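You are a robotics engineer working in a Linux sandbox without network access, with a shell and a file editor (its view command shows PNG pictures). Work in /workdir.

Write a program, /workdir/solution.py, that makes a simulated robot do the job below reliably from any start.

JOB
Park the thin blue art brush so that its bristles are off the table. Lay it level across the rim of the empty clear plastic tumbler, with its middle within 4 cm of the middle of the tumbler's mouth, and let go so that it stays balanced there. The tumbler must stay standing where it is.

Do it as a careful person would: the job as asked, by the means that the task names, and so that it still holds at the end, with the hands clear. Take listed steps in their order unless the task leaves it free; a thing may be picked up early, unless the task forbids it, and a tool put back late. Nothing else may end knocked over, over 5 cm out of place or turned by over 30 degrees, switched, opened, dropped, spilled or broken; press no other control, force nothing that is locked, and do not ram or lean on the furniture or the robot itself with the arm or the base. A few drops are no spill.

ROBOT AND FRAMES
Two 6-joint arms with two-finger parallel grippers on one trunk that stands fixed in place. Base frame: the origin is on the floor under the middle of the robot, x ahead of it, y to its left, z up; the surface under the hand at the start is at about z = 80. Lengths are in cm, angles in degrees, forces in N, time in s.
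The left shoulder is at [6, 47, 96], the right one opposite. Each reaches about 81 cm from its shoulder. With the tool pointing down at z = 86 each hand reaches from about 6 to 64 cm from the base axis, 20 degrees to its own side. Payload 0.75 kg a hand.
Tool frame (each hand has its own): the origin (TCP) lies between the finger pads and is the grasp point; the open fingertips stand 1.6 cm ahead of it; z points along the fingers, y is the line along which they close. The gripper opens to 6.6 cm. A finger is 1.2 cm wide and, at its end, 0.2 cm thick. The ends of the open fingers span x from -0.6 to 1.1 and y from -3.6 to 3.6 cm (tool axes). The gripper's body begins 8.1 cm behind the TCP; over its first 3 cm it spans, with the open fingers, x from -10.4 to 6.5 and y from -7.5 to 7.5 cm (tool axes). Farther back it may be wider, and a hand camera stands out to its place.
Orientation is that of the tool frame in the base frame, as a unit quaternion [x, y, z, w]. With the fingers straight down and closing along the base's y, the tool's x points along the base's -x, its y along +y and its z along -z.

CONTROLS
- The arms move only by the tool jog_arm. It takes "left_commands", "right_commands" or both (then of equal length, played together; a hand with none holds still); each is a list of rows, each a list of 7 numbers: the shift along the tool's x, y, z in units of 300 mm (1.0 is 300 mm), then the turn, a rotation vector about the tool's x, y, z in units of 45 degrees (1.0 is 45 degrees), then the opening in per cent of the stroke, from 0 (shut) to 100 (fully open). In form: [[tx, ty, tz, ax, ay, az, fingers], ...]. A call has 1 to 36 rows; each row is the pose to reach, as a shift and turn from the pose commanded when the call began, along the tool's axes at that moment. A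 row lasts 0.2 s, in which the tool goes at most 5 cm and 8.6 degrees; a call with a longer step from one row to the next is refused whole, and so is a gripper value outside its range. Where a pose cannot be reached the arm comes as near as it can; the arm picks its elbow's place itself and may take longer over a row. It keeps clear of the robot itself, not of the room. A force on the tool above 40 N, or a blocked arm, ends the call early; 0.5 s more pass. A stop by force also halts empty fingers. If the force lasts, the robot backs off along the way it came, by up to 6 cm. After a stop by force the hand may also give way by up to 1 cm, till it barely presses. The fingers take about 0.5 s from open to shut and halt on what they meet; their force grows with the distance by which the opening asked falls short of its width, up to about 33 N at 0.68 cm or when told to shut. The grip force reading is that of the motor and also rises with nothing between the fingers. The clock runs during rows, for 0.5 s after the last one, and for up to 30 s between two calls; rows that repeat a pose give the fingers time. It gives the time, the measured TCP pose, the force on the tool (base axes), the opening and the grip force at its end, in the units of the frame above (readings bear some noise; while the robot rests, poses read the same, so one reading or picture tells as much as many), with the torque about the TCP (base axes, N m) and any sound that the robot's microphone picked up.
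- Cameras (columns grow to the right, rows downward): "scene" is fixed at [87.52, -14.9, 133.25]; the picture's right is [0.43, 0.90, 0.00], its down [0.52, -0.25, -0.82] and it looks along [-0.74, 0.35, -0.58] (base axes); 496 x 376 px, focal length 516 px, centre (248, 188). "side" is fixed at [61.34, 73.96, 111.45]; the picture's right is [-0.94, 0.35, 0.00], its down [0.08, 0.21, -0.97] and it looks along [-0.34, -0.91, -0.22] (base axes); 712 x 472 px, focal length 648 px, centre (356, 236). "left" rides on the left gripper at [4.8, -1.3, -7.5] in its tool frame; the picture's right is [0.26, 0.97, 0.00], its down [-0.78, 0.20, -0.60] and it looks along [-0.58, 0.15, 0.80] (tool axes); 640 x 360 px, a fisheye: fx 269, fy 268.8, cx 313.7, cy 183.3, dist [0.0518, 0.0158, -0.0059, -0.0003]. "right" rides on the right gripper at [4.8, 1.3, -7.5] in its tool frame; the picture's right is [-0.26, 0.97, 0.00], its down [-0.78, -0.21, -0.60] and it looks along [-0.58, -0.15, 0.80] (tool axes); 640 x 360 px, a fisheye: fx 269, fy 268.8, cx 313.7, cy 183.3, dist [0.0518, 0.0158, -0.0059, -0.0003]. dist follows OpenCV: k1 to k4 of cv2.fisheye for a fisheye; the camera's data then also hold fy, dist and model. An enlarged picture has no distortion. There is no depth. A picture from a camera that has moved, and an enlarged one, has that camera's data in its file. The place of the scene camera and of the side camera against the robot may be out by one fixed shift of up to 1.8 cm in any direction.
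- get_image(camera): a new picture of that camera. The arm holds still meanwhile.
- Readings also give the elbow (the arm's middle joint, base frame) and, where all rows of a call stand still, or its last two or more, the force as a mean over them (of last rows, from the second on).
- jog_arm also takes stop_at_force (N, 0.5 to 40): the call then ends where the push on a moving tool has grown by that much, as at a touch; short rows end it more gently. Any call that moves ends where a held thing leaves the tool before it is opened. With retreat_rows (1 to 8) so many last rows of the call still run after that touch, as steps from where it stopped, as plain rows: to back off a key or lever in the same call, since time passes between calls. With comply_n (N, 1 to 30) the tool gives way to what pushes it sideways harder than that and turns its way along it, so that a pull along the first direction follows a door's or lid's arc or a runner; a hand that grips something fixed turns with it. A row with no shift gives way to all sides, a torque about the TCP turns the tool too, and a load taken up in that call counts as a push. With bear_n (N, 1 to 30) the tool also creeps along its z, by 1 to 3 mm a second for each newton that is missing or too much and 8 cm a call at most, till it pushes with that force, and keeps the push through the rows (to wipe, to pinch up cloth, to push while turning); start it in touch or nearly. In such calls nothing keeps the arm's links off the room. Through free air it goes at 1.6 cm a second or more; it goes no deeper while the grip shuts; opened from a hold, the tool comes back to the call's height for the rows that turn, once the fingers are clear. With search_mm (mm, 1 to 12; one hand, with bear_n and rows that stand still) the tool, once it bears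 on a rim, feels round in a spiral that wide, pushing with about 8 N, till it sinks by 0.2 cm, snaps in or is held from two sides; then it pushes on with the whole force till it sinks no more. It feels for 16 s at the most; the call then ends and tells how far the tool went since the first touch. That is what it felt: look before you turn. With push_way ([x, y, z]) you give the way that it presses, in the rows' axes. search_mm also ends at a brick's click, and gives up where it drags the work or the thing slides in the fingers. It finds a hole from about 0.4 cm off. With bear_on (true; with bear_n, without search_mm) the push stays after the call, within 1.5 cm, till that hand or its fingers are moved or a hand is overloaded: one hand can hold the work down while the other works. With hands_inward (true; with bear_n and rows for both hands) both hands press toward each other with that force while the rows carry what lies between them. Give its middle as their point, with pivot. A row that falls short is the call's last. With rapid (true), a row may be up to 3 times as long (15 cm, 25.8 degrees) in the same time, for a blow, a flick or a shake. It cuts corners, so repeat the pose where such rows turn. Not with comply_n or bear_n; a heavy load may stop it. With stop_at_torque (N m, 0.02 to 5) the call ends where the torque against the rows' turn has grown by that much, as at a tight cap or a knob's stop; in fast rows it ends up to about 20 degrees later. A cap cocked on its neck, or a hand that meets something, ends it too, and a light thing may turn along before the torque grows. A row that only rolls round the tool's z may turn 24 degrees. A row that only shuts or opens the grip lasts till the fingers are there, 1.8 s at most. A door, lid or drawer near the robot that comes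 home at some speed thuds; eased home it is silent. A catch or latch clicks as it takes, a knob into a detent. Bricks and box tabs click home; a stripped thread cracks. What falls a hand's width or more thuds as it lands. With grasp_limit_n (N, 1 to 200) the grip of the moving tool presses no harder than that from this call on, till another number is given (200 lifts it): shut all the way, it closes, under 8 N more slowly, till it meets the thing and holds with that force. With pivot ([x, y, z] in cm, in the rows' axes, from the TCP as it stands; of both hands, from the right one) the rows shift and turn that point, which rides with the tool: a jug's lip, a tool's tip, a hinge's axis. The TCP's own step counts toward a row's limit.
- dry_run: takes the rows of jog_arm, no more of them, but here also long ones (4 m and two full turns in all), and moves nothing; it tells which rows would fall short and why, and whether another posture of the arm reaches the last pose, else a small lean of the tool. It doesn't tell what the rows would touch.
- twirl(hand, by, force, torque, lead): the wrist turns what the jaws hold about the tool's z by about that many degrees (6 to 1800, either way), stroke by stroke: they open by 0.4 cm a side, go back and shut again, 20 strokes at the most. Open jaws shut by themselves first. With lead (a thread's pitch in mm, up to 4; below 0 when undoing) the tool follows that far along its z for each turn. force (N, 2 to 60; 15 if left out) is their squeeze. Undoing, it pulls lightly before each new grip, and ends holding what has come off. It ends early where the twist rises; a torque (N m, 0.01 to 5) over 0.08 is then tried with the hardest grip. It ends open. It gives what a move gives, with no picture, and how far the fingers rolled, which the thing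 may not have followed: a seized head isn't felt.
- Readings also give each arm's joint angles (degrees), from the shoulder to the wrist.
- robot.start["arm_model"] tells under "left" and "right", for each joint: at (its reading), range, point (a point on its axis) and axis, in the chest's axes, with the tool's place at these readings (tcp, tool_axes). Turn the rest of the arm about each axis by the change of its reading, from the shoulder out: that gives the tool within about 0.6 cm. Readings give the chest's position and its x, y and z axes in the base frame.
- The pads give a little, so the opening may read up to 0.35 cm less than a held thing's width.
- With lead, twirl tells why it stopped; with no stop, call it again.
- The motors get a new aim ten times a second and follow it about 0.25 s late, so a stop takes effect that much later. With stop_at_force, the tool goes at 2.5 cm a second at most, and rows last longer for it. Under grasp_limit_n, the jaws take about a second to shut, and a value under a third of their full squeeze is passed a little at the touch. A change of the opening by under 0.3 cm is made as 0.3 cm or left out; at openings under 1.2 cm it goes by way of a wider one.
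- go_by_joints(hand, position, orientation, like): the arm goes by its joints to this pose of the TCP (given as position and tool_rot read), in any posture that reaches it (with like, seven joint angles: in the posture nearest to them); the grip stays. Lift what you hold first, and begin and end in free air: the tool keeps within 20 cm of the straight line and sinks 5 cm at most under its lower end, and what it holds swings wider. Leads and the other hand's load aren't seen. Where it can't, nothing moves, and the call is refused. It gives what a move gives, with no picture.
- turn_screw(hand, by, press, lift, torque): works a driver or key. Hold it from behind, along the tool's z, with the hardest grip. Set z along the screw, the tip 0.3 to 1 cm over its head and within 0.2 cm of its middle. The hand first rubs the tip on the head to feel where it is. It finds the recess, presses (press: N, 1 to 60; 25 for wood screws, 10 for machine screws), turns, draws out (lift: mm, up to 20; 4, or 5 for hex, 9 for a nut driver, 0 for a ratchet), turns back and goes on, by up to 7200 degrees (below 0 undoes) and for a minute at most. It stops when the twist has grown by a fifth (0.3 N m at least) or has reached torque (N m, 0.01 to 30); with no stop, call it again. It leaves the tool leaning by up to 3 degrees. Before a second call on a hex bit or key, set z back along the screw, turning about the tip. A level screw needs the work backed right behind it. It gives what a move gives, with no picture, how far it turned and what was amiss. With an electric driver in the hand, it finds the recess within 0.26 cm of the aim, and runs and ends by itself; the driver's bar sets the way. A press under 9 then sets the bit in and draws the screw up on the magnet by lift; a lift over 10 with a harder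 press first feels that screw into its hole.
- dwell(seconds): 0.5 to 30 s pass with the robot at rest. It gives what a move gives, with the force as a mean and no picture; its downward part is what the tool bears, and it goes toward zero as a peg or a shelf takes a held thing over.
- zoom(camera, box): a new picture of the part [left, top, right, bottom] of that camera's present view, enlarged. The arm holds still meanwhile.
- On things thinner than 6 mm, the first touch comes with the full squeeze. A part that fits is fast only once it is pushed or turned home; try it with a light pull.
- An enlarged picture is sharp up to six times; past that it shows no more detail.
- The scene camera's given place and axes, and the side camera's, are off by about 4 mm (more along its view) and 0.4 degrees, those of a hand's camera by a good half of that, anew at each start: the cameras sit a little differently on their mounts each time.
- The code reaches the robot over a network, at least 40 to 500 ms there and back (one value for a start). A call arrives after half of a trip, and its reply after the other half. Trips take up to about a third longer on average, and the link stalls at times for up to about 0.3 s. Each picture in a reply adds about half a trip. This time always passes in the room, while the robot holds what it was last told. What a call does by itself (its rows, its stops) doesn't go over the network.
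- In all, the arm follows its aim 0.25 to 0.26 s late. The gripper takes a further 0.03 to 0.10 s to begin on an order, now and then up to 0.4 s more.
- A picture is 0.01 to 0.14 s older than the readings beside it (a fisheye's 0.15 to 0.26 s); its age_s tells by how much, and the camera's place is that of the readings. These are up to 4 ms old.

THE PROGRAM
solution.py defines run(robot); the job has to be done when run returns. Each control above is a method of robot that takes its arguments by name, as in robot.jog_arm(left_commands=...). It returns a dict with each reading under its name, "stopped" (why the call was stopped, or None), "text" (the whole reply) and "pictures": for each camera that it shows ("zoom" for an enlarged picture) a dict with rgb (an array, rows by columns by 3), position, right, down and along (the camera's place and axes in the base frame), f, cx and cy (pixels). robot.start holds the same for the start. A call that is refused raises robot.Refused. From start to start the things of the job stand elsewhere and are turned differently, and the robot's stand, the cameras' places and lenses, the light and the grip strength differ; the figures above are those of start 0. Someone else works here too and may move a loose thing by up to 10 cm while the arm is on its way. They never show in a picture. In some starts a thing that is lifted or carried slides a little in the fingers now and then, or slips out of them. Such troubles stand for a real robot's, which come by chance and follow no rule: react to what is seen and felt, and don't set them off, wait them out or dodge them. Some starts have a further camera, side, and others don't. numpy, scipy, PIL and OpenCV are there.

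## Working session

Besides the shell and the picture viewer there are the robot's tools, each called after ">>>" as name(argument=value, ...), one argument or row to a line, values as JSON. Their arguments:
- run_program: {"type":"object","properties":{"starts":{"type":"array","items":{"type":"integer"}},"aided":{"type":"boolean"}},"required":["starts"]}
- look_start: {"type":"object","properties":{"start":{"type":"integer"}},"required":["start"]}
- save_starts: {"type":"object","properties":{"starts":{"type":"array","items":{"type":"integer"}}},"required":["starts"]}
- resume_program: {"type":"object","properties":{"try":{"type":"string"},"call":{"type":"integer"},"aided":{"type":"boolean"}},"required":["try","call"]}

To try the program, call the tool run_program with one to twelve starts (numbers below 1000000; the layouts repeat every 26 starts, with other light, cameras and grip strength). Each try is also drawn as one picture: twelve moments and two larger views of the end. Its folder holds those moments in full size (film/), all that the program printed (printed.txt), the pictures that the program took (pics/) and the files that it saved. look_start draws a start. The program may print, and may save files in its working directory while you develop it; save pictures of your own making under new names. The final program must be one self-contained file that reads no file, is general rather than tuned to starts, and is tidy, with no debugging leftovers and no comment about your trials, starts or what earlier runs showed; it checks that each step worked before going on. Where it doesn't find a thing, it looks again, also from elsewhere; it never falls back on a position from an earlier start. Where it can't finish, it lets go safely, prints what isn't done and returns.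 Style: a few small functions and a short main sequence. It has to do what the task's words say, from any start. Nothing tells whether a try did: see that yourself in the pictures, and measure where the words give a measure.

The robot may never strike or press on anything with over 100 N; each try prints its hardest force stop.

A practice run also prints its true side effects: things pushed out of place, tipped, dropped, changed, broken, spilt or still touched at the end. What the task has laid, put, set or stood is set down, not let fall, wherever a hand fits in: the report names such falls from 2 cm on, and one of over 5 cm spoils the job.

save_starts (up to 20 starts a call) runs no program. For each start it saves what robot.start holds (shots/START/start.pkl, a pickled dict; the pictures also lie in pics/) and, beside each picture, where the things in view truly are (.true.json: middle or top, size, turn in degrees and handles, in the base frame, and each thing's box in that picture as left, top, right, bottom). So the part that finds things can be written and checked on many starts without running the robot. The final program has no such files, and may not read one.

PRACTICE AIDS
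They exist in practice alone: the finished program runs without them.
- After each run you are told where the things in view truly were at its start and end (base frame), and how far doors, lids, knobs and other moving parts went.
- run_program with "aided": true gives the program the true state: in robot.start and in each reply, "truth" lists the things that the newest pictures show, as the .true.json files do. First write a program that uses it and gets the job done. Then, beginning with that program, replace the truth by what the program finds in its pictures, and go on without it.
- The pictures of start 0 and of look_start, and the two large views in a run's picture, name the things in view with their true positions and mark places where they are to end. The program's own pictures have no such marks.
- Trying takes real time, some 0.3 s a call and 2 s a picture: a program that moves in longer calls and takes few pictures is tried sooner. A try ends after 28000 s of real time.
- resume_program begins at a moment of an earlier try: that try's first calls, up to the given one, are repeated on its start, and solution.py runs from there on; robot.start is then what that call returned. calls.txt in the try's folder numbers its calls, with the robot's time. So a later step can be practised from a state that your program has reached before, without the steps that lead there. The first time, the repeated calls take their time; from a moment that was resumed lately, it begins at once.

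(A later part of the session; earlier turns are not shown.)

>>> run_program(
  starts=[2002,2003,2004,2005,2006,2007,2008,2009,2010,2011,2012,2013],
  aided=false,
)

```text
start 2002: the program ran to its end; ended at 67 s after 32 calls; force stops 0; side effects: none; picture: runs/026_start2002/film.png
truly, at the start (base frame, cm): art brush middle [33.4, 9.7, 80.5], turned -92.0 degrees; plastic tumbler middle [52.5, 13.8, 83.6], turned -97.0 degrees; paint cup middle [72.8, 29.0, 83.7], turned -90.0 degrees; pink-tipped cup-p stirring stick middle [74.0, 27.8, 85.6], turned 132.0 degrees; yellow-tipped cup-p stirring stick middle [74.4, 34.9, 85.4], turned 36.0 degrees
truly, at the end (base frame, cm): art brush middle [52.5, 14.3, 87.7], turned -94.0 degrees; plastic tumbler middle [52.5, 13.8, 83.6], turned -97.0 degrees
Done: the brush lies across the tumbler's rim.

start 2003: the program ran to its end; ended at 83 s after 37 calls; force stops 0; side effects: none; picture: runs/026_start2003/film.png
truly, at the start (base frame, cm): art brush middle [39.6, -12.9, 80.5], turned -153.0 degrees; plastic tumbler middle [47.5, 0.6, 83.6], turned -25.0 degrees; pink-tipped cup-g stirring stick middle [65.8, -1.1, 85.4], turned -12.0 degrees; paint cup middle [67.1, 5.3, 83.7], turned -90.0 degrees; orange-tipped cup-g stirring stick middle [68.4, 12.2, 85.6], turned 99.0 degrees; paint cup middle [68.1, 13.9, 83.7], turned -90.0 degrees; paint cup middle [67.3, -1.4, 83.7], turned -90.0 degrees; orange-tipped cup-a stirring stick middle [67.5, -31.1, 85.6], turned -108.0 degrees; pink-tipped cup-l stirring stick middle [68.2, -22.5, 85.6], turned -93.0 degrees; paint cup middle [68.1, -24.2, 83.7], turned -90.0 degrees; paint cup middle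 [67.0, -32.7, 83.7], turned -90.0 degrees; orange-tipped cup-l stirring stick middle [66.6, -7.9, 85.4], turned -9.0 degrees; pink-tipped cup-p stirring stick middle [69.0, 22.8, 85.6], turned 132.0 degrees; paint cup middle [67.8, 24.0, 83.7], turned -90.0 degrees; paint cup middle [68.2, -15.0, 83.7], turned -90.0 degrees; yellow-tipped cup-l stirring stick middle [69.4, -14.2, 85.4], turned -147.0 degrees
truly, at the end (base frame, cm): art brush middle [48.1, 0.1, 87.7], turned 138.0 degrees; plastic tumbler middle [47.5, 0.6, 83.6], turned -25.0 degrees
Done: the brush lies across the tumbler's rim.

start 2004: the program ran to its end; ended at 177 s after 79 calls; force stops 0; side effects: none; picture: runs/026_start2004/film.png
truly, at the start (base frame, cm): art brush middle [34.5, 19.0, 80.5], turned 90.0 degrees; plastic tumbler middle [44.9, 9.3, 83.6], turned -147.0 degrees; orange-tipped cup-l stirring stick middle [66.6, -2.9, 85.4], turned -9.0 degrees; pink-tipped cup-g stirring stick middle [65.8, 3.9, 85.4], turned -12.0 degrees; paint cup middle [68.1, -3.1, 83.7], turned -90.0 degrees; paint cup middle [67.3, 3.6, 83.7], turned -90.0 degrees; paint cup middle [68.2, -10.0, 83.7], turned -90.0 degrees; yellow-tipped cup-l stirring stick middle [69.4, -9.2, 85.4], turned -147.0 degrees; pink-tipped cup-l stirring stick middle [68.2, -17.5, 85.6], turned -93.0 degrees; paint cup middle [67.1, 10.3, 83.7], turned -90.0 degrees; paint cup middle [68.1, -19.2, 83.7], turned -90.0 degrees; orange-tipped cup-a stirring stick middle [67.5, -26.1, 85.6], turned -108.0 degrees; yellow-tipped cup-p stirring stick middle [69.4, 34.9, 85.4], turned 36.0 degrees; paint cup middle [67.0, -27.7, 83.7], turned -90.0 degrees; paint cup middle [68.1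, 18.9, 83.7], turned -90.0 degrees; pink-tipped cup-p stirring stick middle [69.0, 27.8, 85.6], turned 132.0 degrees
truly, at the end (base frame, cm): art brush middle [45.0, 8.4, 87.7], turned 89.0 degrees; plastic tumbler middle [44.9, 9.3, 83.6], turned -147.0 degrees
Done: the brush lies across the tumbler's rim.

start 2005: the program ran to its end; ended at 124 s after 52 calls; force stops 0; side effects: none; picture: runs/026_start2005/film.png
truly, at the start (base frame, cm): art brush middle [34.8, -8.7, 80.5], turned 82.0 degrees; plastic tumbler middle [47.3, -7.7, 83.6], turned -162.0 degrees; pink-tipped cup-l stirring stick middle [68.2, -22.5, 85.6], turned -93.0 degrees; orange-tipped cup-a stirring stick middle [67.5, -31.1, 85.6], turned -108.0 degrees; paint cup middle [68.1, -24.2, 83.7], turned -90.0 degrees; orange-tipped cup-l stirring stick middle [66.6, -7.9, 85.4], turned -9.0 degrees; paint cup middle [67.0, -32.7, 83.7], turned -90.0 degrees; paint cup middle [68.2, -15.0, 83.7], turned -90.0 degrees; pink-tipped cup-g stirring stick middle [65.8, -1.1, 85.4], turned -12.0 degrees; yellow-tipped cup-l stirring stick middle [69.4, -14.2, 85.4], turned -147.0 degrees; orange-tipped cup-g stirring stick middle [68.4, 12.2, 85.6], turned 99.0 degrees; paint cup middle [67.1, 5.3, 83.7], turned -90.0 degrees; paint cup middle [68.1, 13.9, 83.7], turned -90.0 degrees; paint cup middle [68.1, -8.1, 83.7], turned -90.0 degrees; paint cup middle [67.3, -1.4, 83.7], turned -90.0 degrees; yellow-tipped cup-a stirring stick middle [68.5, -39.8, 85.6], turned -114.0 degrees
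truly, at the end (base frame, cm): art brush middle [47.6, -8.5, 87.7], turned 110.0 degrees; plastic tumbler middle [47.3, -7.8, 83.6], turned -162.0 degrees
Done: the brush lies across the tumbler's rim.

start 2006: the program ran to its end; ended at 87 s after 38 calls; force stops 0; side effects: none; picture: runs/026_start2006/film.png
truly, at the start (base frame, cm): art brush middle [31.1, 2.7, 80.5], turned 148.0 degrees; plastic tumbler middle [46.9, 4.1, 83.6], turned -92.0 degrees; orange-tipped cup-l stirring stick middle [66.6, -2.9, 85.4], turned -9.0 degrees; pink-tipped cup-g stirring stick middle [65.8, 3.9, 85.4], turned -12.0 degrees; paint cup middle [68.2, -10.0, 83.7], turned -90.0 degrees; paint cup middle [68.1, -3.1, 83.7], turned -90.0 degrees; yellow-tipped cup-l stirring stick middle [69.4, -9.2, 85.4], turned -147.0 degrees; paint cup middle [67.3, 3.6, 83.7], turned -90.0 degrees; pink-tipped cup-l stirring stick middle [68.2, -17.5, 85.6], turned -93.0 degrees; paint cup middle [68.1, -19.2, 83.7], turned -90.0 degrees; paint cup middle [67.1, 10.3, 83.7], turned -90.0 degrees; orange-tipped cup-a stirring stick middle [67.5, -26.1, 85.6], turned -108.0 degrees; paint cup middle [67.0, -27.7, 83.7], turned -90.0 degrees; orange-tipped cup-g stirring stick middle [68.4, 17.3, 85.6], turned 99.0 degrees
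truly, at the end (base frame, cm): art brush middle [47.4, 4.3, 87.7], turned -142.0 degrees; plastic tumbler middle [46.9, 4.1, 83.6], turned -92.0 degrees
Done: the brush lies across the tumbler's rim.

start 2007: the program ran to its end; ended at 83 s after 39 calls; force stops 0; side effects: none; picture: runs/026_start2007/film.png
truly, at the start (base frame, cm): art brush middle [25.2, 3.2, 80.5], turned -96.0 degrees; plastic tumbler middle [37.3, 2.9, 83.6], turned 47.0 degrees; orange-tipped cup-g stirring stick middle [68.4, 12.3, 85.6], turned 99.0 degrees
truly, at the end (base frame, cm): art brush middle [37.2, 3.5, 87.7], turned -97.0 degrees; plastic tumbler middle [37.3, 2.9, 83.6], turned 47.0 degrees
Done: the brush lies across the tumbler's rim.

start 2008: the program ran to its end; ended at 101 s after 60 calls; force stops 0; side effects: none; picture: runs/026_start2008/film.png
truly, at the start (base frame, cm): art brush middle [34.5, 5.7, 80.5], turned 55.0 degrees; plastic tumbler middle [52.4, 5.8, 83.6], turned 6.0 degrees; orange-tipped cup-l stirring stick middle [71.6, -2.9, 85.4], turned -9.0 degrees; pink-tipped cup-g stirring stick middle [70.8, 3.9, 85.4], turned -12.0 degrees; paint cup middle [73.2, -10.0, 83.7], turned -90.0 degrees; pink-tipped cup-l stirring stick middle [73.2, -17.5, 85.6], turned -93.0 degrees; paint cup middle [73.1, -3.2, 83.7], turned -90.0 degrees; yellow-tipped cup-l stirring stick middle [74.4, -9.2, 85.4], turned -147.0 degrees; paint cup middle [73.1, -19.2, 83.7], turned -90.0 degrees; paint cup middle [72.3, 3.6, 83.7], turned -90.0 degrees; orange-tipped cup-a stirring stick middle [72.5, -26.1, 85.6], turned -108.0 degrees; orange-tipped cup-g stirring stick middle [73.4, 17.2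, 85.6], turned 99.0 degrees; pink-tipped cup-p stirring stick middle [74.0, 27.8, 85.6], turned 132.0 degrees; paint cup middle [72.8, 29.0, 83.7], turned -90.0 degrees; paint cup middle [73.1, 18.9, 83.7], turned -90.0 degrees; paint cup middle [72.0, -27.7, 83.7], turned -90.0 degrees
truly, at the end (base frame, cm): art brush middle [52.1, 6.0, 87.7], turned 69.0 degrees; plastic tumbler middle [52.4, 5.8, 83.6], turned 6.0 degrees
Done: the brush lies across the tumbler's rim.

start 2009: the program ran to its end; ended at 139 s after 58 calls; force stops 0; side effects: none; picture: runs/026_start2009/film.png
truly, at the start (base frame, cm): art brush middle [32.3, 9.5, 80.5], turned -112.0 degrees; plastic tumbler middle [45.5, 11.5, 83.6], turned -98.0 degrees; yellow-tipped cup-p stirring stick middle [69.4, 34.9, 85.4], turned 36.0 degrees; pink-tipped cup-p stirring stick middle [69.0, 27.8, 85.6], turned 132.0 degrees; paint cup middle [67.8, 29.0, 83.7], turned -90.0 degrees; orange-tipped cup-l stirring stick middle [66.6, -2.9, 85.4], turned -9.0 degrees; paint cup middle [70.6, 35.8, 83.7], turned -90.0 degrees; pink-tipped cup-g stirring stick middle [65.8, 3.9, 85.4], turned -12.0 degrees; paint cup middle [69.7, 43.0, 83.7], turned -90.0 degrees; orange-tipped cup-p stirring stick middle [71.0, 43.7, 85.4], turned -150.0 degrees; orange-tipped cup-g stirring stick middle [68.4, 17.2, 85.6], turned 99.0 degrees; paint cup middle [68.2, -10.0, 83.7], turned -90.0 degrees; paint cup middle [68.1, 18.9, 83.7], turned -90.0 degrees; paint cup middle [68.1, -3.1, 83.7], turned -90.0 degrees; yellow-tipped cup-l stirring stick middle [69.4, -9.2, 85.4], turned -147.0 degrees; pink-tipped cup-l stirring stick middle [68.2, -17.5, 85.6], turned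 -93.0 degrees
truly, at the end (base frame, cm): art brush middle [45.8, 12.4, 87.7], turned -111.0 degrees; plastic tumbler middle [45.5, 11.6, 83.6], turned -98.0 degrees
Done: the brush lies across the tumbler's rim.

start 2010: the program ran to its end; ended at 151 s after 64 calls; force stops 0; side effects: none; picture: runs/026_start2010/film.png
truly, at the start (base frame, cm): art brush middle [42.4, 0.5, 80.5], turned 119.0 degrees; plastic tumbler middle [54.0, 5.0, 83.6], turned -90.0 degrees; pink-tipped cup-l stirring stick middle [73.2, -17.5, 85.6], turned -93.0 degrees; orange-tipped cup-a stirring stick middle [72.5, -26.1, 85.6], turned -108.0 degrees; paint cup middle [73.1, -19.2, 83.7], turned -90.0 degrees; orange-tipped cup-g stirring stick middle [73.4, 17.2, 85.6], turned 99.0 degrees; orange-tipped cup-l stirring stick middle [71.6, -2.9, 85.4], turned -9.0 degrees; paint cup middle [72.0, -27.7, 83.7], turned -90.0 degrees; paint cup middle [73.2, -10.0, 83.7], turned -90.0 degrees; pink-tipped cup-p stirring stick middle [74.0, 27.8, 85.6], turned 132.0 degrees; paint cup middle [73.1, 18.9, 83.7], turned -90.0 degrees; paint cup middle [72.8, 29.0, 83.7], turned -90.0 degrees; yellow-tipped cup-l stirring stick middle [74.4, -9.2, 85.4], turned -147.0 degrees; paint cup middle [72.1, 10.3, 83.7], turned -90.0 degrees; pink-tipped cup-g stirring stick middle [70.8, 3.9, 85.4], turned -12.0 degrees; paint cup middle [73.1, -3.2, 83.7], turned -90.0 degrees
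truly, at the end (base frame, cm): art brush middle [53.9, 4.6, 87.7], turned 59.0 degrees; plastic tumbler middle [54.0, 5.0, 83.6], turned -90.0 degrees
Done: the brush lies across the tumbler's rim.

start 2011: the program ran to its end; ended at 76 s after 35 calls; force stops 0; side effects: none; picture: runs/026_start2011/film.png
truly, at the start (base frame, cm): art brush middle [43.4, -14.3, 80.5], turned -176.0 degrees; plastic tumbler middle [53.6, -1.8, 83.6], turned 165.0 degrees; orange-tipped cup-l stirring stick middle [71.6, -12.9, 85.4], turned -9.0 degrees; pink-tipped cup-g stirring stick middle [70.8, -6.1, 85.4], turned -12.0 degrees; pink-tipped cup-l stirring stick middle [73.2, -27.5, 85.6], turned -93.0 degrees; paint cup middle [73.2, -20.0, 83.7], turned -90.0 degrees; yellow-tipped cup-l stirring stick middle [74.4, -19.2, 85.4], turned -147.0 degrees; paint cup middle [73.1, -13.2, 83.7], turned -90.0 degrees; paint cup middle [73.1, -29.2, 83.7], turned -90.0 degrees; paint cup middle [72.3, -6.4, 83.7], turned -90.0 degrees; orange-tipped cup-a stirring stick middle [72.5, -36.1, 85.6], turned -108.0 degrees; paint cup middle [72.0, -37.7, 83.7], turned -90.0 degrees
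truly, at the end (base frame, cm): art brush middle [54.0, -2.2, 87.6], turned 131.0 degrees; plastic tumbler middle [53.6, -1.8, 83.6], turned 165.0 degrees
Done: the brush lies across the tumbler's rim.

start 2012: the program ran to its end; ended at 70 s after 33 calls; force stops 0; side effects: none; picture: runs/026_start2012/film.png
truly, at the start (base frame, cm): art brush middle [35.3, -13.3, 80.5], turned 56.0 degrees; plastic tumbler middle [49.0, -5.0, 83.6], turned -90.0 degrees; pink-tipped cup-l stirring stick middle [68.2, -27.5, 85.6], turned -93.0 degrees; orange-tipped cup-a stirring stick middle [67.5, -36.1, 85.6], turned -108.0 degrees; paint cup middle [68.1, -29.2, 83.7], turned -90.0 degrees; paint cup middle [67.0, -37.7, 83.7], turned -90.0 degrees; paint cup middle [68.2, -20.0, 83.7], turned -90.0 degrees; orange-tipped cup-l stirring stick middle [66.6, -12.9, 85.4], turned -9.0 degrees; yellow-tipped cup-l stirring stick middle [69.4, -19.2, 85.4], turned -147.0 degrees; yellow-tipped cup-a stirring stick middle [68.5, -44.8, 85.6], turned -114.0 degrees; paint cup middle [68.1, -13.1, 83.7], turned -90.0 degrees; paint cup middle [67.8, -46.3, 83.7], turned -90.0 degrees; pink-tipped cup-g stirring stick middle [65.8, -6.1, 85.4], turned -12.0 degrees; paint cup middle [67.3, -6.4, 83.7], turned -90.0 degrees; paint cup middle [67.2, -52.8, 83.7], turned -90.0 degrees; pink-tipped cup-a stirring stick middle [68.6, -52.5, 85.4], turned -168.0 degrees
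truly, at the end (base frame, cm): art brush middle [49.1, -5.7, 87.6], turned 117.0 degrees; plastic tumbler middle [49.0, -5.1, 83.6], turned -90.0 degrees
Done: the brush lies across the tumbler's rim.

start 2013: the program ran to its end; ended at 99 s after 42 calls; force stops 0; side effects: none; picture: runs/026_start2013/film.png
truly, at the start (base frame, cm): art brush middle [34.7, -2.3, 80.5], turned 105.0 degrees; plastic tumbler middle [46.6, -1.7, 83.6], turned -26.0 degrees; pink-tipped cup-g stirring stick middle [65.8, -11.1, 85.4], turned -12.0 degrees; orange-tipped cup-l stirring stick middle [66.6, -17.9, 85.4], turned -9.0 degrees; paint cup middle [67.3, -11.4, 83.7], turned -90.0 degrees; paint cup middle [68.1, -18.1, 83.7], turned -90.0 degrees; paint cup middle [67.1, -4.7, 83.7], turned -90.0 degrees; yellow-tipped cup-l stirring stick middle [69.4, -24.2, 85.4], turned -147.0 degrees; paint cup middle [68.2, -25.0, 83.7], turned -90.0 degrees
truly, at the end (base frame, cm): art brush middle [47.0, -2.3, 87.6], turned 126.0 degrees; plastic tumbler middle [46.6, -1.7, 83.6], turned -26.0 degrees
Done: the brush lies across the tumbler's rim.
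```

>>> run_program(
  starts=[2014,2015,2016,2017,2018,2019,2020,2021,2022,2023,2024,2025],
  aided=false,
)

```text
start 2014: the program ran to its end; ended at 65 s after 32 calls; force stops 0; side effects: none; picture: runs/027_start2014/film.png
truly, at the start (base frame, cm): art brush middle [33.3, 10.3, 80.5], turned 79.0 degrees; plastic tumbler middle [44.7, 10.5, 83.6], turned 31.0 degrees; pink-tipped cup-g stirring stick middle [65.8, -1.1, 85.4], turned -12.0 degrees; orange-tipped cup-l stirring stick middle [66.6, -7.9, 85.4], turned -9.0 degrees; paint cup middle [67.3, -1.4, 83.7], turned -90.0 degrees; paint cup middle [68.1, -8.1, 83.7], turned -90.0 degrees; paint cup middle [67.1, 5.3, 83.7], turned -90.0 degrees; paint cup middle [68.2, -15.0, 83.7], turned -90.0 degrees; yellow-tipped cup-l stirring stick middle [69.4, -14.2, 85.4], turned -147.0 degrees; pink-tipped cup-l stirring stick middle [68.2, -22.5, 85.6], turned -93.0 degrees; orange-tipped cup-g stirring stick middle [68.4, 12.2, 85.6], turned 99.0 degrees; paint cup middle [68.1, -24.2, 83.7], turned -90.0 degrees; paint cup middle [68.1, 13.9, 83.7], turned -90.0 degrees; orange-tipped cup-a stirring stick middle [67.5, -31.1, 85.6], turned -108.0 degrees; paper cup middle [76.4, -4.1, 83.1], turned -75.0 degrees
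truly, at the end (base frame, cm): art brush middle [44.6, 10.1, 87.7], turned 79.0 degrees; plastic tumbler middle [44.7, 10.5, 83.6], turned 31.0 degrees
Done: the brush lies across the tumbler's rim.

start 2015: the program ran to its end; ended at 86 s after 37 calls; force stops 0; side effects: none; picture: runs/027_start2015/film.png
truly, at the start (base frame, cm): art brush middle [33.1, 2.4, 80.5], turned 121.0 degrees; plastic tumbler middle [47.3, 7.7, 83.6], turned -163.0 degrees; orange-tipped cup-l stirring stick middle [66.6, -7.9, 85.4], turned -9.0 degrees; pink-tipped cup-g stirring stick middle [65.8, -1.1, 85.4], turned -12.0 degrees; paint cup middle [68.1, -8.1, 83.7], turned -90.0 degrees; paint cup middle [68.2, -15.0, 83.7], turned -90.0 degrees; paint cup middle [67.3, -1.4, 83.7], turned -90.0 degrees; yellow-tipped cup-l stirring stick middle [69.4, -14.2, 85.4], turned -147.0 degrees; pink-tipped cup-l stirring stick middle [68.2, -22.5, 85.6], turned -93.0 degrees; paint cup middle [68.1, -24.2, 83.7], turned -90.0 degrees; paint cup middle [67.1, 5.3, 83.7], turned -90.0 degrees; orange-tipped cup-a stirring stick middle [67.5, -31.1, 85.6], turned -108.0 degrees; paint cup middle [67.0, -32.7, 83.7], turned -90.0 degrees; orange-tipped cup-g stirring stick middle [68.4, 12.2, 85.6], turned 99.0 degrees
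truly, at the end (base frame, cm): art brush middle [48.0, 6.9, 87.7], turned 118.0 degrees; plastic tumbler middle [47.3, 7.7, 83.6], turned -163.0 degrees
Done: the brush lies across the tumbler's rim.

start 2016: the program ran to its end; ended at 88 s after 36 calls; force stops 0; side effects: none; picture: runs/027_start2016/film.png
truly, at the start (base frame, cm): art brush middle [32.2, 10.2, 80.5], turned -144.0 degrees; plastic tumbler middle [38.8, -4.3, 83.6], turned 143.0 degrees; orange-tipped cup-l stirring stick middle [66.6, -7.9, 85.4], turned -9.0 degrees; pink-tipped cup-l stirring stick middle [68.2, -22.5, 85.6], turned -93.0 degrees; paint cup middle [68.2, -15.0, 83.7], turned -90.0 degrees; yellow-tipped cup-l stirring stick middle [69.4, -14.2, 85.4], turned -147.0 degrees; pink-tipped cup-g stirring stick middle [65.8, -1.1, 85.4], turned -12.0 degrees; paint cup middle [68.1, -24.2, 83.7], turned -90.0 degrees; paint cup middle [68.1, -8.1, 83.7], turned -90.0 degrees; orange-tipped cup-a stirring stick middle [67.5, -31.1, 85.6], turned -108.0 degrees; paint cup middle [67.3, -1.4, 83.7], turned -90.0 degrees; paint cup middle [67.0, -32.7, 83.7], turned -90.0 degrees; paint cup middle [67.1, 5.3, 83.7], turned -90.0 degrees; orange-tipped cup-g stirring stick middle [68.4, 12.2, 85.6], turned 99.0 degrees; yellow-tipped cup-a stirring stick middle [68.5, -39.8, 85.6], turned -114.0 degrees; paint cup middle [68.1, 13.9, 83.7], turned -90.0 degrees
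truly, at the end (base frame, cm): art brush middle [39.8, -5.2, 87.7], turned 141.0 degrees; plastic tumbler middle [38.9, -4.4, 83.6], turned 143.0 degrees
Done: the brush lies across the tumbler's rim.

start 2017: the program ran to its end; ended at 114 s after 47 calls; force stops 0; side effects: none; picture: runs/027_start2017/film.png
truly, at the start (base frame, cm): art brush middle [33.5, -7.2, 80.5], turned -98.0 degrees; plastic tumbler middle [46.7, 5.2, 83.6], turned -73.0 degrees; orange-tipped cup-l stirring stick middle [66.6, -7.9, 85.4], turned -9.0 degrees; pink-tipped cup-g stirring stick middle [65.8, -1.1, 85.4], turned -12.0 degrees; paint cup middle [68.2, -15.0, 83.7], turned -90.0 degrees; pink-tipped cup-l stirring stick middle [68.2, -22.5, 85.6], turned -93.0 degrees; yellow-tipped cup-l stirring stick middle [69.4, -14.2, 85.4], turned -147.0 degrees; paint cup middle [68.1, -8.1, 83.7], turned -90.0 degrees; paint cup middle [67.3, -1.4, 83.7], turned -90.0 degrees; paint cup middle [68.1, -24.2, 83.7], turned -90.0 degrees; orange-tipped cup-g stirring stick middle [68.4, 12.3, 85.6], turned 99.0 degrees; orange-tipped cup-a stirring stick middle [67.5, -31.1, 85.6], turned -108.0 degrees; paint cup middle [68.1, 13.9, 83.7], turned -90.0 degrees; paint cup middle [67.1, 5.3, 83.7], turned -90.0 degrees; pink-tipped cup-p stirring stick middle [69.0, 22.8, 85.6], turned 132.0 degrees; paint cup middle [67.8, 24.1, 83.7], turned -90.0 degrees
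truly, at the end (base frame, cm): art brush middle [46.6, 6.2, 87.7], turned -90.0 degrees; plastic tumbler middle [46.7, 5.3, 83.6], turned -73.0 degrees
Done: the brush lies across the tumbler's rim.

start 2018: the program ran to its end; ended at 112 s after 51 calls; force stops 0; side effects: none; picture: runs/027_start2018/film.png
truly, at the start (base frame, cm): art brush middle [36.5, 1.9, 80.5], turned 90.0 degrees; plastic tumbler middle [44.3, -6.5, 83.6], turned -11.0 degrees; pink-tipped cup-g stirring stick middle [65.8, -1.1, 85.4], turned -12.0 degrees; orange-tipped cup-g stirring stick middle [68.4, 12.2, 85.6], turned 99.0 degrees; paint cup middle [67.1, 5.3, 83.7], turned -90.0 degrees; paint cup middle [68.1, 13.9, 83.7], turned -90.0 degrees; paint cup middle [67.3, -1.4, 83.7], turned -90.0 degrees; pink-tipped cup-p stirring stick middle [69.0, 22.8, 85.6], turned 132.0 degrees; paint cup middle [67.8, 24.0, 83.7], turned -90.0 degrees; orange-tipped cup-l stirring stick middle [66.6, -7.9, 85.4], turned -9.0 degrees; yellow-tipped cup-p stirring stick middle [69.4, 29.9, 85.4], turned 36.0 degrees; paint cup middle [68.1, -8.1, 83.7], turned -90.0 degrees
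truly, at the end (base frame, cm): art brush middle [44.2, -6.2, 87.7], turned 88.0 degrees; plastic tumbler middle [44.3, -6.4, 83.6], turned -11.0 degrees
Done: the brush lies across the tumbler's rim.

start 2019: the program ran to its end; ended at 81 s after 42 calls; force stops 0; side effects: none; picture: runs/027_start2019/film.png
truly, at the start (base frame, cm): art brush middle [42.4, 5.5, 80.5], turned 174.0 degrees; plastic tumbler middle [45.6, -10.7, 83.6], turned -175.0 degrees; orange-tipped cup-g stirring stick middle [68.4, 7.2, 85.6], turned 99.0 degrees; paint cup middle [68.1, 8.9, 83.7], turned -90.0 degrees; paint cup middle [67.8, 19.0, 83.7], turned -90.0 degrees; pink-tipped cup-p stirring stick middle [69.0, 17.8, 85.6], turned 132.0 degrees; paint cup middle [67.1, 0.3, 83.7], turned -90.0 degrees; pink-tipped cup-g stirring stick middle [65.8, -6.1, 85.4], turned -12.0 degrees; yellow-tipped cup-p stirring stick middle [69.4, 24.9, 85.4], turned 36.0 degrees; paint cup middle [67.3, -6.4, 83.7], turned -90.0 degrees; paint cup middle [70.6, 25.8, 83.7], turned -90.0 degrees; orange-tipped cup-l stirring stick middle [66.6, -12.9, 85.4], turned -9.0 degrees; paint cup middle [69.7, 33.0, 83.7], turned -90.0 degrees; paint cup middle [68.2, -20.0, 83.7], turned -90.0 degrees; yellow-tipped cup-l stirring stick middle [69.4, -19.2, 85.4], turned -147.0 degrees; pink-tipped cup-l stirring stick middle [68.2, -27.5, 85.6], turned -93.0 degrees
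truly, at the end (base frame, cm): art brush middle [46.1, -10.8, 87.7], turned 137.0 degrees; plastic tumbler middle [45.6, -10.7, 83.6], turned -175.0 degrees
Done: the brush lies across the tumbler's rim.

start 2020: the program ran to its end; ended at 105 s after 42 calls; force stops 0; side effects: none; picture: runs/027_start2020/film.png
truly, at the start (base frame, cm): art brush middle [37.4, -1.3, 80.5], turned 74.0 degrees; plastic tumbler middle [49.0, -3.2, 83.6], turned 81.0 degrees; pink-tipped cup-l stirring stick middle [68.2, -22.5, 85.6], turned -93.0 degrees; orange-tipped cup-l stirring stick middle [66.6, -7.9, 85.4], turned -9.0 degrees; paint cup middle [68.2, -15.0, 83.7], turned -90.0 degrees; paint cup middle [68.1, -24.2, 83.7], turned -90.0 degrees; orange-tipped cup-a stirring stick middle [67.5, -31.1, 85.6], turned -108.0 degrees; yellow-tipped cup-l stirring stick middle [69.4, -14.2, 85.4], turned -147.0 degrees; paint cup middle [67.0, -32.7, 83.7], turned -90.0 degrees; paint cup middle [68.1, -8.1, 83.7], turned -90.0 degrees; pink-tipped cup-g stirring stick middle [65.8, -1.1, 85.4], turned -12.0 degrees; paint cup middle [67.3, -1.4, 83.7], turned -90.0 degrees; orange-tipped cup-g stirring stick middle [68.4, 12.2, 85.6], turned 99.0 degrees; paint cup middle [67.1, 5.3, 83.7], turned -90.0 degrees; paint cup middle [68.1, 13.9, 83.7], turned -90.0 degrees; yellow-tipped cup-a stirring stick middle [68.5, -39.8, 85.6], turned -114.0 degrees
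truly, at the end (base frame, cm): art brush middle [48.9, -3.5, 87.7], turned 92.0 degrees; plastic tumbler middle [49.0, -3.2, 83.6], turned 81.0 degrees
Done: the brush lies across the tumbler's rim.

start 2021: the program ran to its end; ended at 102 s after 49 calls; force stops 0; side effects: none; picture: runs/027_start2021/film.png
truly, at the start (base frame, cm): art brush middle [44.4, -12.9, 80.5], turned 19.0 degrees; plastic tumbler middle [44.3, 7.6, 83.6], turned 92.0 degrees; orange-tipped cup-l stirring stick middle [66.6, -7.9, 85.4], turned -9.0 degrees; pink-tipped cup-g stirring stick middle [65.8, -1.1, 85.4], turned -12.0 degrees; orange-tipped cup-g stirring stick middle [68.4, 12.2, 85.6], turned 99.0 degrees; paint cup middle [67.1, 5.3, 83.7], turned -90.0 degrees; paint cup middle [68.1, 13.9, 83.7], turned -90.0 degrees; pink-tipped cup-l stirring stick middle [68.2, -22.5, 85.6], turned -93.0 degrees; paint cup middle [68.2, -15.0, 83.7], turned -90.0 degrees; yellow-tipped cup-l stirring stick middle [69.4, -14.2, 85.4], turned -147.0 degrees; paint cup middle [68.1, -8.1, 83.7], turned -90.0 degrees; paint cup middle [67.3, -1.4, 83.7], turned -90.0 degrees; pink-tipped cup-p stirring stick middle [69.0, 22.8, 85.6], turned 132.0 degrees; paint cup middle [67.8, 24.0, 83.7], turned -90.0 degrees; paint cup middle [68.1, -24.2, 83.7], turned -90.0 degrees; orange-tipped cup-a stirring stick middle [67.5, -31.1, 85.6], turned -108.0 degrees
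truly, at the end (base frame, cm): art brush middle [44.1, 8.4, 87.6], turned -50.0 degrees; plastic tumbler middle [44.2, 7.6, 83.6], turned 91.0 degrees
Done: the brush lies across the tumbler's rim.

start 2022: the program ran to its end; ended at 192 s after 84 calls; force stops 0; side effects: none; picture: runs/027_start2022/film.png
truly, at the start (base frame, cm): art brush middle [36.5, -2.6, 80.5], turned 105.0 degrees; plastic tumbler middle [46.0, -3.0, 83.6], turned 85.0 degrees; pink-tipped cup-g stirring stick middle [65.8, 8.9, 85.4], turned -12.0 degrees; orange-tipped cup-l stirring stick middle [66.6, 2.1, 85.4], turned -9.0 degrees; paint cup middle [67.3, 8.6, 83.7], turned -90.0 degrees; paint cup middle [67.1, 15.3, 83.7], turned -90.0 degrees; paint cup middle [68.1, 1.9, 83.7], turned -90.0 degrees; orange-tipped cup-g stirring stick middle [68.4, 22.2, 85.6], turned 99.0 degrees; paint cup middle [68.1, 23.9, 83.7], turned -90.0 degrees; paint cup middle [68.2, -5.0, 83.7], turned -90.0 degrees; yellow-tipped cup-l stirring stick middle [69.4, -4.2, 85.4], turned -147.0 degrees; pink-tipped cup-l stirring stick middle [68.2, -12.5, 85.6], turned -93.0 degrees; pink-tipped cup-p stirring stick middle [69.0, 32.8, 85.6], turned 132.0 degrees; paint cup middle [67.8, 34.0, 83.7], turned -90.0 degrees; orange-tipped cup-a stirring stick middle [67.5, -21.1, 85.6], turned -108.0 degrees; paint cup middle [68.1, -14.2, 83.7], turned -90.0 degrees
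truly, at the end (base frame, cm): art brush middle [46.6, -3.3, 87.7], turned 121.0 degrees; plastic tumbler middle [46.0, -3.0, 83.6], turned 85.0 degrees
Done: the brush lies across the tumbler's rim.

start 2023: the program ran to its end; ended at 102 s after 45 calls; force stops 0; side effects: none; picture: runs/027_start2023/film.png
truly, at the start (base frame, cm): art brush middle [33.8, 0.8, 80.5], turned -67.0 degrees; plastic tumbler middle [45.2, 12.8, 83.6], turned -169.0 degrees; orange-tipped cup-l stirring stick middle [66.6, -7.9, 85.4], turned -9.0 degrees; pink-tipped cup-g stirring stick middle [65.8, -1.1, 85.4], turned -12.0 degrees; paint cup middle [68.1, -8.1, 83.7], turned -90.0 degrees; paint cup middle [68.2, -15.0, 83.7], turned -90.0 degrees; yellow-tipped cup-l stirring stick middle [69.4, -14.2, 85.4], turned -147.0 degrees; paint cup middle [67.3, -1.4, 83.7], turned -90.0 degrees; pink-tipped cup-l stirring stick middle [68.2, -22.5, 85.6], turned -93.0 degrees; paint cup middle [68.1, -24.2, 83.7], turned -90.0 degrees; paint cup middle [67.1, 5.3, 83.7], turned -90.0 degrees; orange-tipped cup-a stirring stick middle [67.5, -31.1, 85.6], turned -108.0 degrees; paint cup middle [67.0, -32.7, 83.7], turned -90.0 degrees
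truly, at the end (base frame, cm): art brush middle [45.9, 12.9, 87.6], turned -68.0 degrees; plastic tumbler middle [45.2, 12.7, 83.6], turned -169.0 degrees
Done: the brush lies across the tumbler's rim.

start 2024: the program ran to its end; ended at 72 s after 37 calls; force stops 0; side effects: none; picture: runs/027_start2024/film.png
truly, at the start (base frame, cm): art brush middle [36.7, 10.2, 80.5], turned 116.0 degrees; plastic tumbler middle [49.3, -2.1, 83.6], turned -1.0 degrees; orange-tipped cup-g stirring stick middle [68.4, 12.3, 85.6], turned 99.0 degrees; paint cup middle [68.1, 13.9, 83.7], turned -90.0 degrees; paint cup middle [67.1, 5.3, 83.7], turned -90.0 degrees; pink-tipped cup-g stirring stick middle [65.8, -1.1, 85.4], turned -12.0 degrees; pink-tipped cup-p stirring stick middle [69.0, 22.8, 85.6], turned 132.0 degrees; paint cup middle [67.8, 24.1, 83.7], turned -90.0 degrees; paint cup middle [67.3, -1.4, 83.7], turned -90.0 degrees; orange-tipped cup-l stirring stick middle [66.6, -7.9, 85.4], turned -9.0 degrees; yellow-tipped cup-p stirring stick middle [69.4, 29.9, 85.4], turned 36.0 degrees
truly, at the end (base frame, cm): art brush middle [49.7, -2.1, 87.6], turned 74.0 degrees; plastic tumbler middle [49.3, -2.0, 83.6], turned -1.0 degrees
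Done: the brush lies across the tumbler's rim.

start 2025: the program ran to its end; ended at 72 s after 37 calls; force stops 0; side effects: none; picture: runs/027_start2025/film.png
truly, at the start (base frame, cm): art brush middle [32.3, 8.8, 80.5], turned 122.0 degrees; plastic tumbler middle [47.6, -0.4, 83.6], turned -16.0 degrees; orange-tipped cup-l stirring stick middle [66.6, -2.9, 85.4], turned -9.0 degrees; pink-tipped cup-l stirring stick middle [68.2, -17.5, 85.6], turned -93.0 degrees; paint cup middle [68.2, -10.0, 83.7], turned -90.0 degrees; pink-tipped cup-g stirring stick middle [65.8, 3.9, 85.4], turned -12.0 degrees; orange-tipped cup-g stirring stick middle [68.4, 17.2, 85.6], turned 99.0 degrees; yellow-tipped cup-l stirring stick middle [69.4, -9.2, 85.4], turned -147.0 degrees; paint cup middle [68.1, -3.1, 83.7], turned -90.0 degrees; paint cup middle [68.1, -19.2, 83.7], turned -90.0 degrees; paint cup middle [68.1, 18.9, 83.7], turned -90.0 degrees; pink-tipped cup-p stirring stick middle [69.0, 27.8, 85.6], turned 132.0 degrees; paint cup middle [67.8, 29.0, 83.7], turned -90.0 degrees; paint cup middle [67.1, 10.3, 83.7], turned -90.0 degrees; orange-tipped cup-a stirring stick middle [67.5, -26.1, 85.6], turned -108.0 degrees; paint cup middle [67.3, 3.6, 83.7], turned -90.0 degrees
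truly, at the end (base frame, cm): art brush middle [47.8, -0.8, 87.7], turned 99.0 degrees; plastic tumbler middle [47.6, -0.3, 83.6], turned -16.0 degrees
Done: the brush lies across the tumbler's rim.
```

View /workdir/runs/026_start2004/film.png

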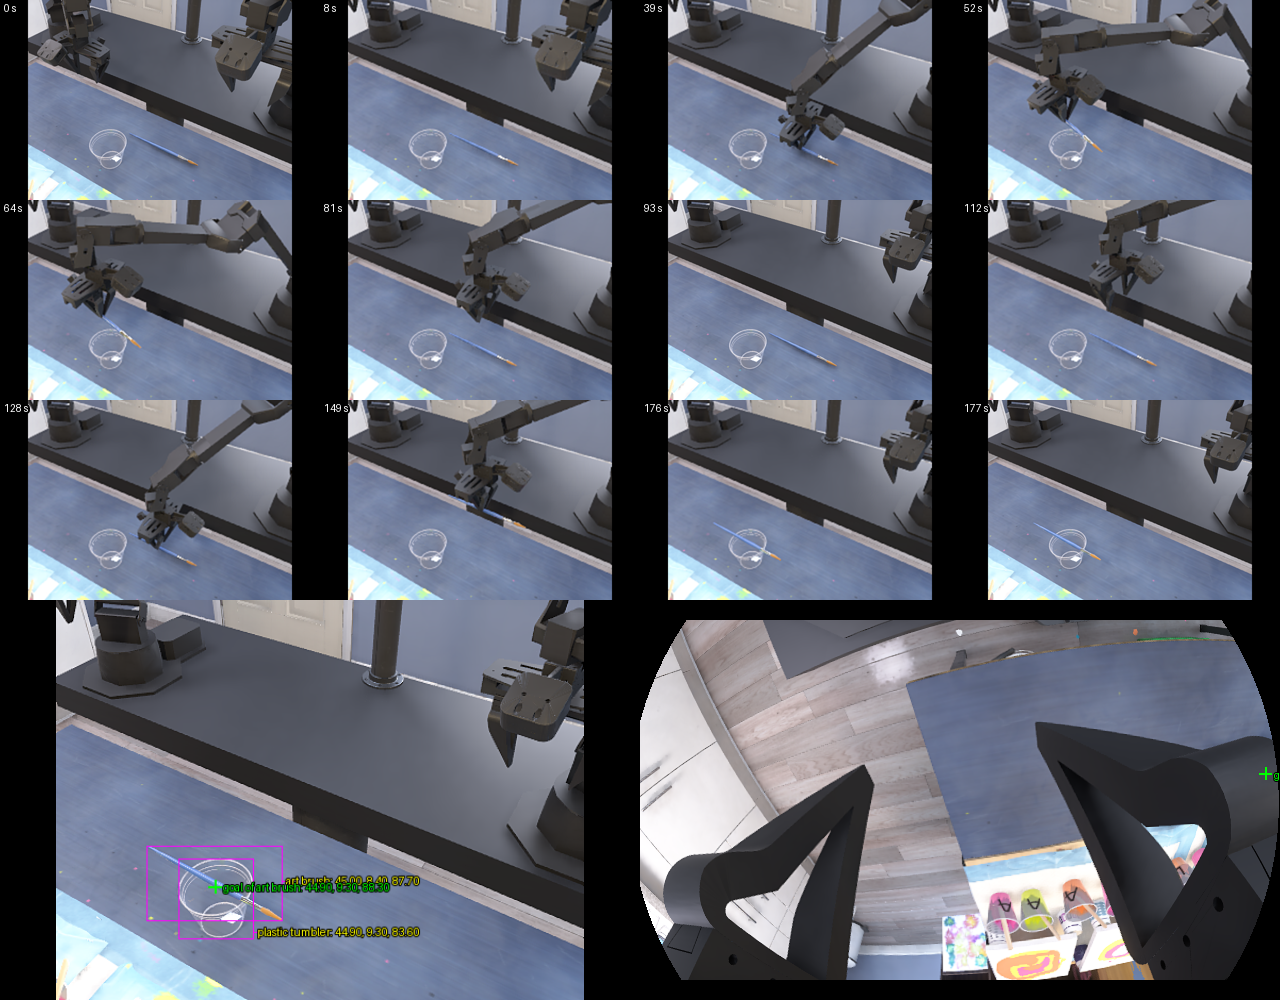

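```bash
cd /workdir && md5sum solution.py final_candidate.py && wc -l solution.py && for d in runs/026_* runs/027_*; do echo "== $d calls: $(wc -l < $d/calls.txt)"; cat $d/printed.txt | head -20; done; ls runs/027_start2022
```

```text
a961dbddbd3abf7166b773588370bdf8  solution.py
a961dbddbd3abf7166b773588370bdf8  final_candidate.py
744 solution.py
== runs/026_start2002 calls: 32
Done: the brush lies across the tumbler's rim.
== runs/026_start2003 calls: 37
Done: the brush lies across the tumbler's rim.
== runs/026_start2004 calls: 79
Done: the brush lies across the tumbler's rim.
== runs/026_start2005 calls: 52
Done: the brush lies across the tumbler's rim.
== runs/026_start2006 calls: 38
Done: the brush lies across the tumbler's rim.
== runs/026_start2007 calls: 39
Done: the brush lies across the tumbler's rim.
== runs/026_start2008 calls: 60
Done: the brush lies across the tumbler's rim.
== runs/026_start2009 calls: 58
Done: the brush lies across the tumbler's rim.
== runs/026_start2010 calls: 64
Done: the brush lies across the tumbler's rim.
== runs/026_start2011 calls: 35
Done: the brush lies across the tumbler's rim.
== runs/026_start2012 calls: 33
Done: the brush lies across the tumbler's rim.
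== runs/026_start2013 calls: 42
Done: the brush lies across the tumbler's rim.
== runs/027_start2014 calls: 32
Done: the brush lies across the tumbler's rim.
== runs/027_start2015 calls: 37
Done: the brush lies across the tumbler's rim.
== runs/027_start2016 calls: 36
Done: the brush lies across the tumbler's rim.
== runs/027_start2017 calls: 47
Done: the brush lies across the tumbler's rim.
== runs/027_start2018 calls: 51
Done: the brush lies across the tumbler's rim.
== runs/027_start2019 calls: 42
Done: the brush lies across the tumbler's rim.
== runs/027_start2020 calls: 42
Done: the brush lies across the tumbler's rim.
== runs/027_start2021 calls: 49
Done: the brush lies across the tumbler's rim.
== runs/027_start2022 calls: 84
Done: the brush lies across the tumbler's rim.
== runs/027_start2023 calls: 45
Done: the brush lies across the tumbler's rim.
== runs/027_start2024 calls: 37
Done: the brush lies across the tumbler's rim.
== runs/027_start2025 calls: 37
Done: the brush lies across the tumbler's rim.
calls.txt
film
film.png
pics
printed.txt
solution.py
```

View /workdir/runs/027_start2022/film.png

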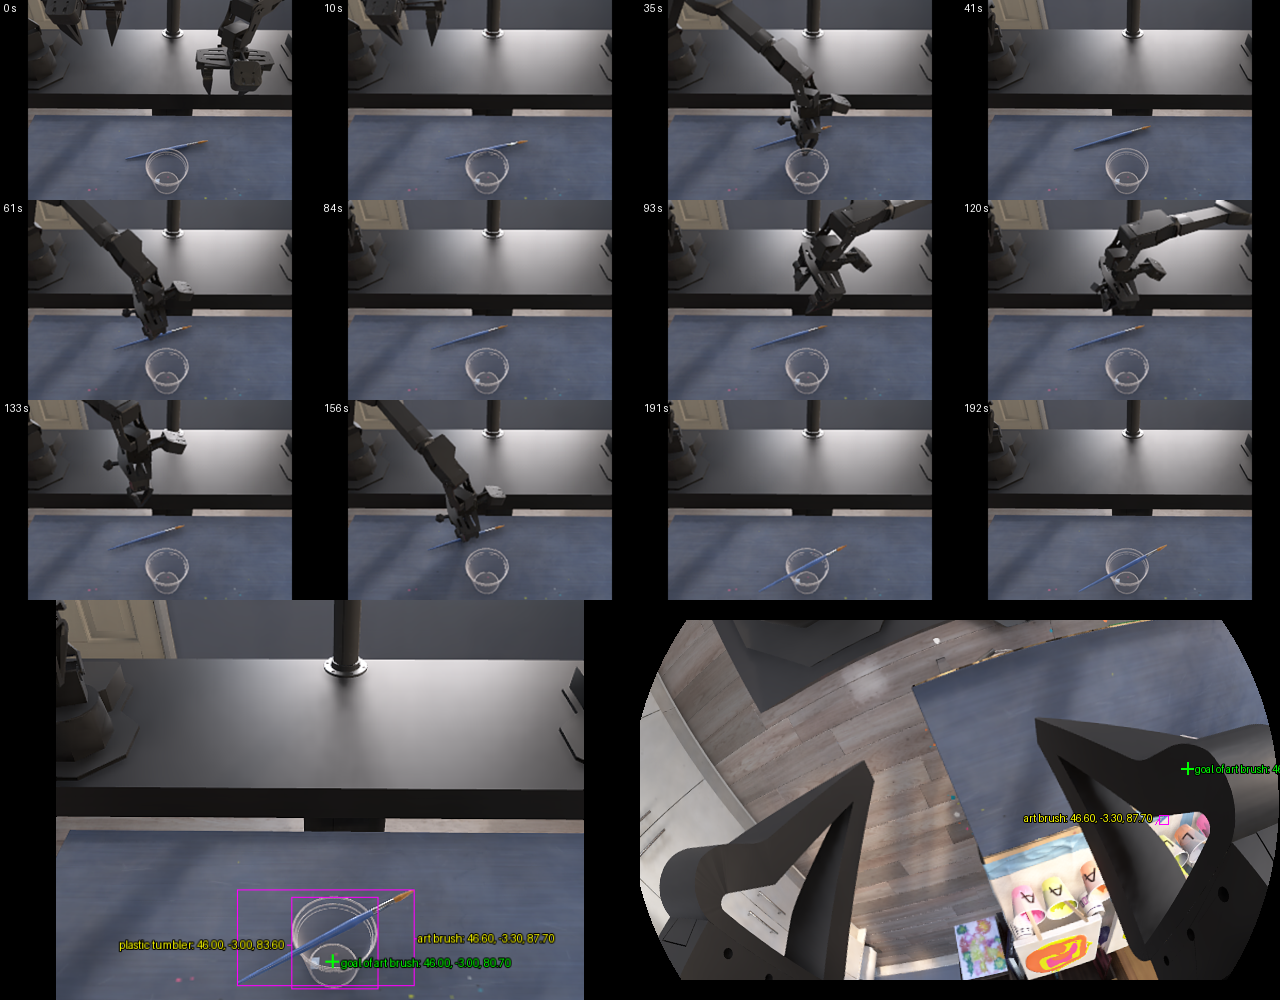

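```bash
cd /workdir && cut -c1-170 runs/027_start2022/calls.txt | head -90; python3 - <<'E'
from PIL import Image
import glob
for k,names in enumerate([['026_start2010','026_start2008'],['026_start2009','026_start2005'],['027_start2018','027_start2021'],['027_start2017','027_start2023']]):
    im=Image.new('RGB',(1280,1200))
    for i,n in enumerate(names):
        im.paste(Image.open(f'runs/{n}/film.png').crop((0,0,1280,600)),(0,600*i))
    im.save(f'/tmp/pair{k}.png')
E
```

```text
1 0.1 s get_image
2 4.1 s get_image
3 10.4 s jog_arm
4 13.8 s jog_arm
5 13.9 s get_image
6 16.8 s jog_arm
7 18.2 s jog_arm
8 18.2 s get_image
9 24.8 s jog_arm
10 26.6 s jog_arm
11 28.4 s jog_arm
12 28.4 s get_image
13 35.0 s jog_arm
14 36.3 s jog_arm
15 37.3 s jog_arm
16 41.2 s jog_arm
17 41.3 s get_image
18 49.0 s jog_arm
19 49.1 s get_image
20 52.5 s jog_arm
21 53.9 s jog_arm
22 54.0 s get_image
23 60.8 s jog_arm
24 62.6 s jog_arm
25 64.3 s jog_arm
26 64.4 s get_image
27 72.5 s jog_arm
28 74.3 s jog_arm
29 76.0 s jog_arm
30 76.1 s get_image
31 78.6 s jog_arm
32 80.2 s jog_arm
33 83.9 s jog_arm
34 84.0 s get_image
35 92.7 s jog_arm
36 92.8 s get_image
37 95.5 s jog_arm
38 96.9 s jog_arm
39 96.9 s get_image
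40 102.8 s jog_arm
41 104.5 s jog_arm
42 106.3 s jog_arm
43 106.4 s get_image
44 113.1 s jog_arm
45 114.9 s jog_arm
46 116.6 s jog_arm
47 116.7 s get_image
48 120.1 s jog_arm
49 121.1 s jog_arm
50 125.0 s jog_arm
51 125.1 s get_image
52 133.1 s jog_arm
53 133.1 s get_image
54 135.7 s jog_arm
55 137.6 s jog_arm
56 137.6 s get_image
57 144.3 s jog_arm
58 146.1 s jog_arm
59 147.8 s jog_arm
60 147.9 s get_image
61 155.7 s jog_arm
62 157.5 s jog_arm
63 159.1 s jog_arm
64 159.1 s get_image
65 161.8 s jog_arm
66 163.0 s jog_arm
67 164.8 s jog_arm
68 165.9 s jog_arm
69 166.0 s get_image
70 168.0 s jog_arm
71 168.1 s get_image
72 170.1 s jog_arm
73 170.2 s get_image
74 171.8 s jog_arm
75 171.8 s get_image
76 173.3 s jog_arm
77 173.3 s get_image
78 177.2 s jog_arm
79 178.6 s jog_arm
80 179.3 s jog_arm
81 180.5 s jog_arm
82 180.6 s get_image
83 191.4 s jog_arm
84 191.6 s get_image
```

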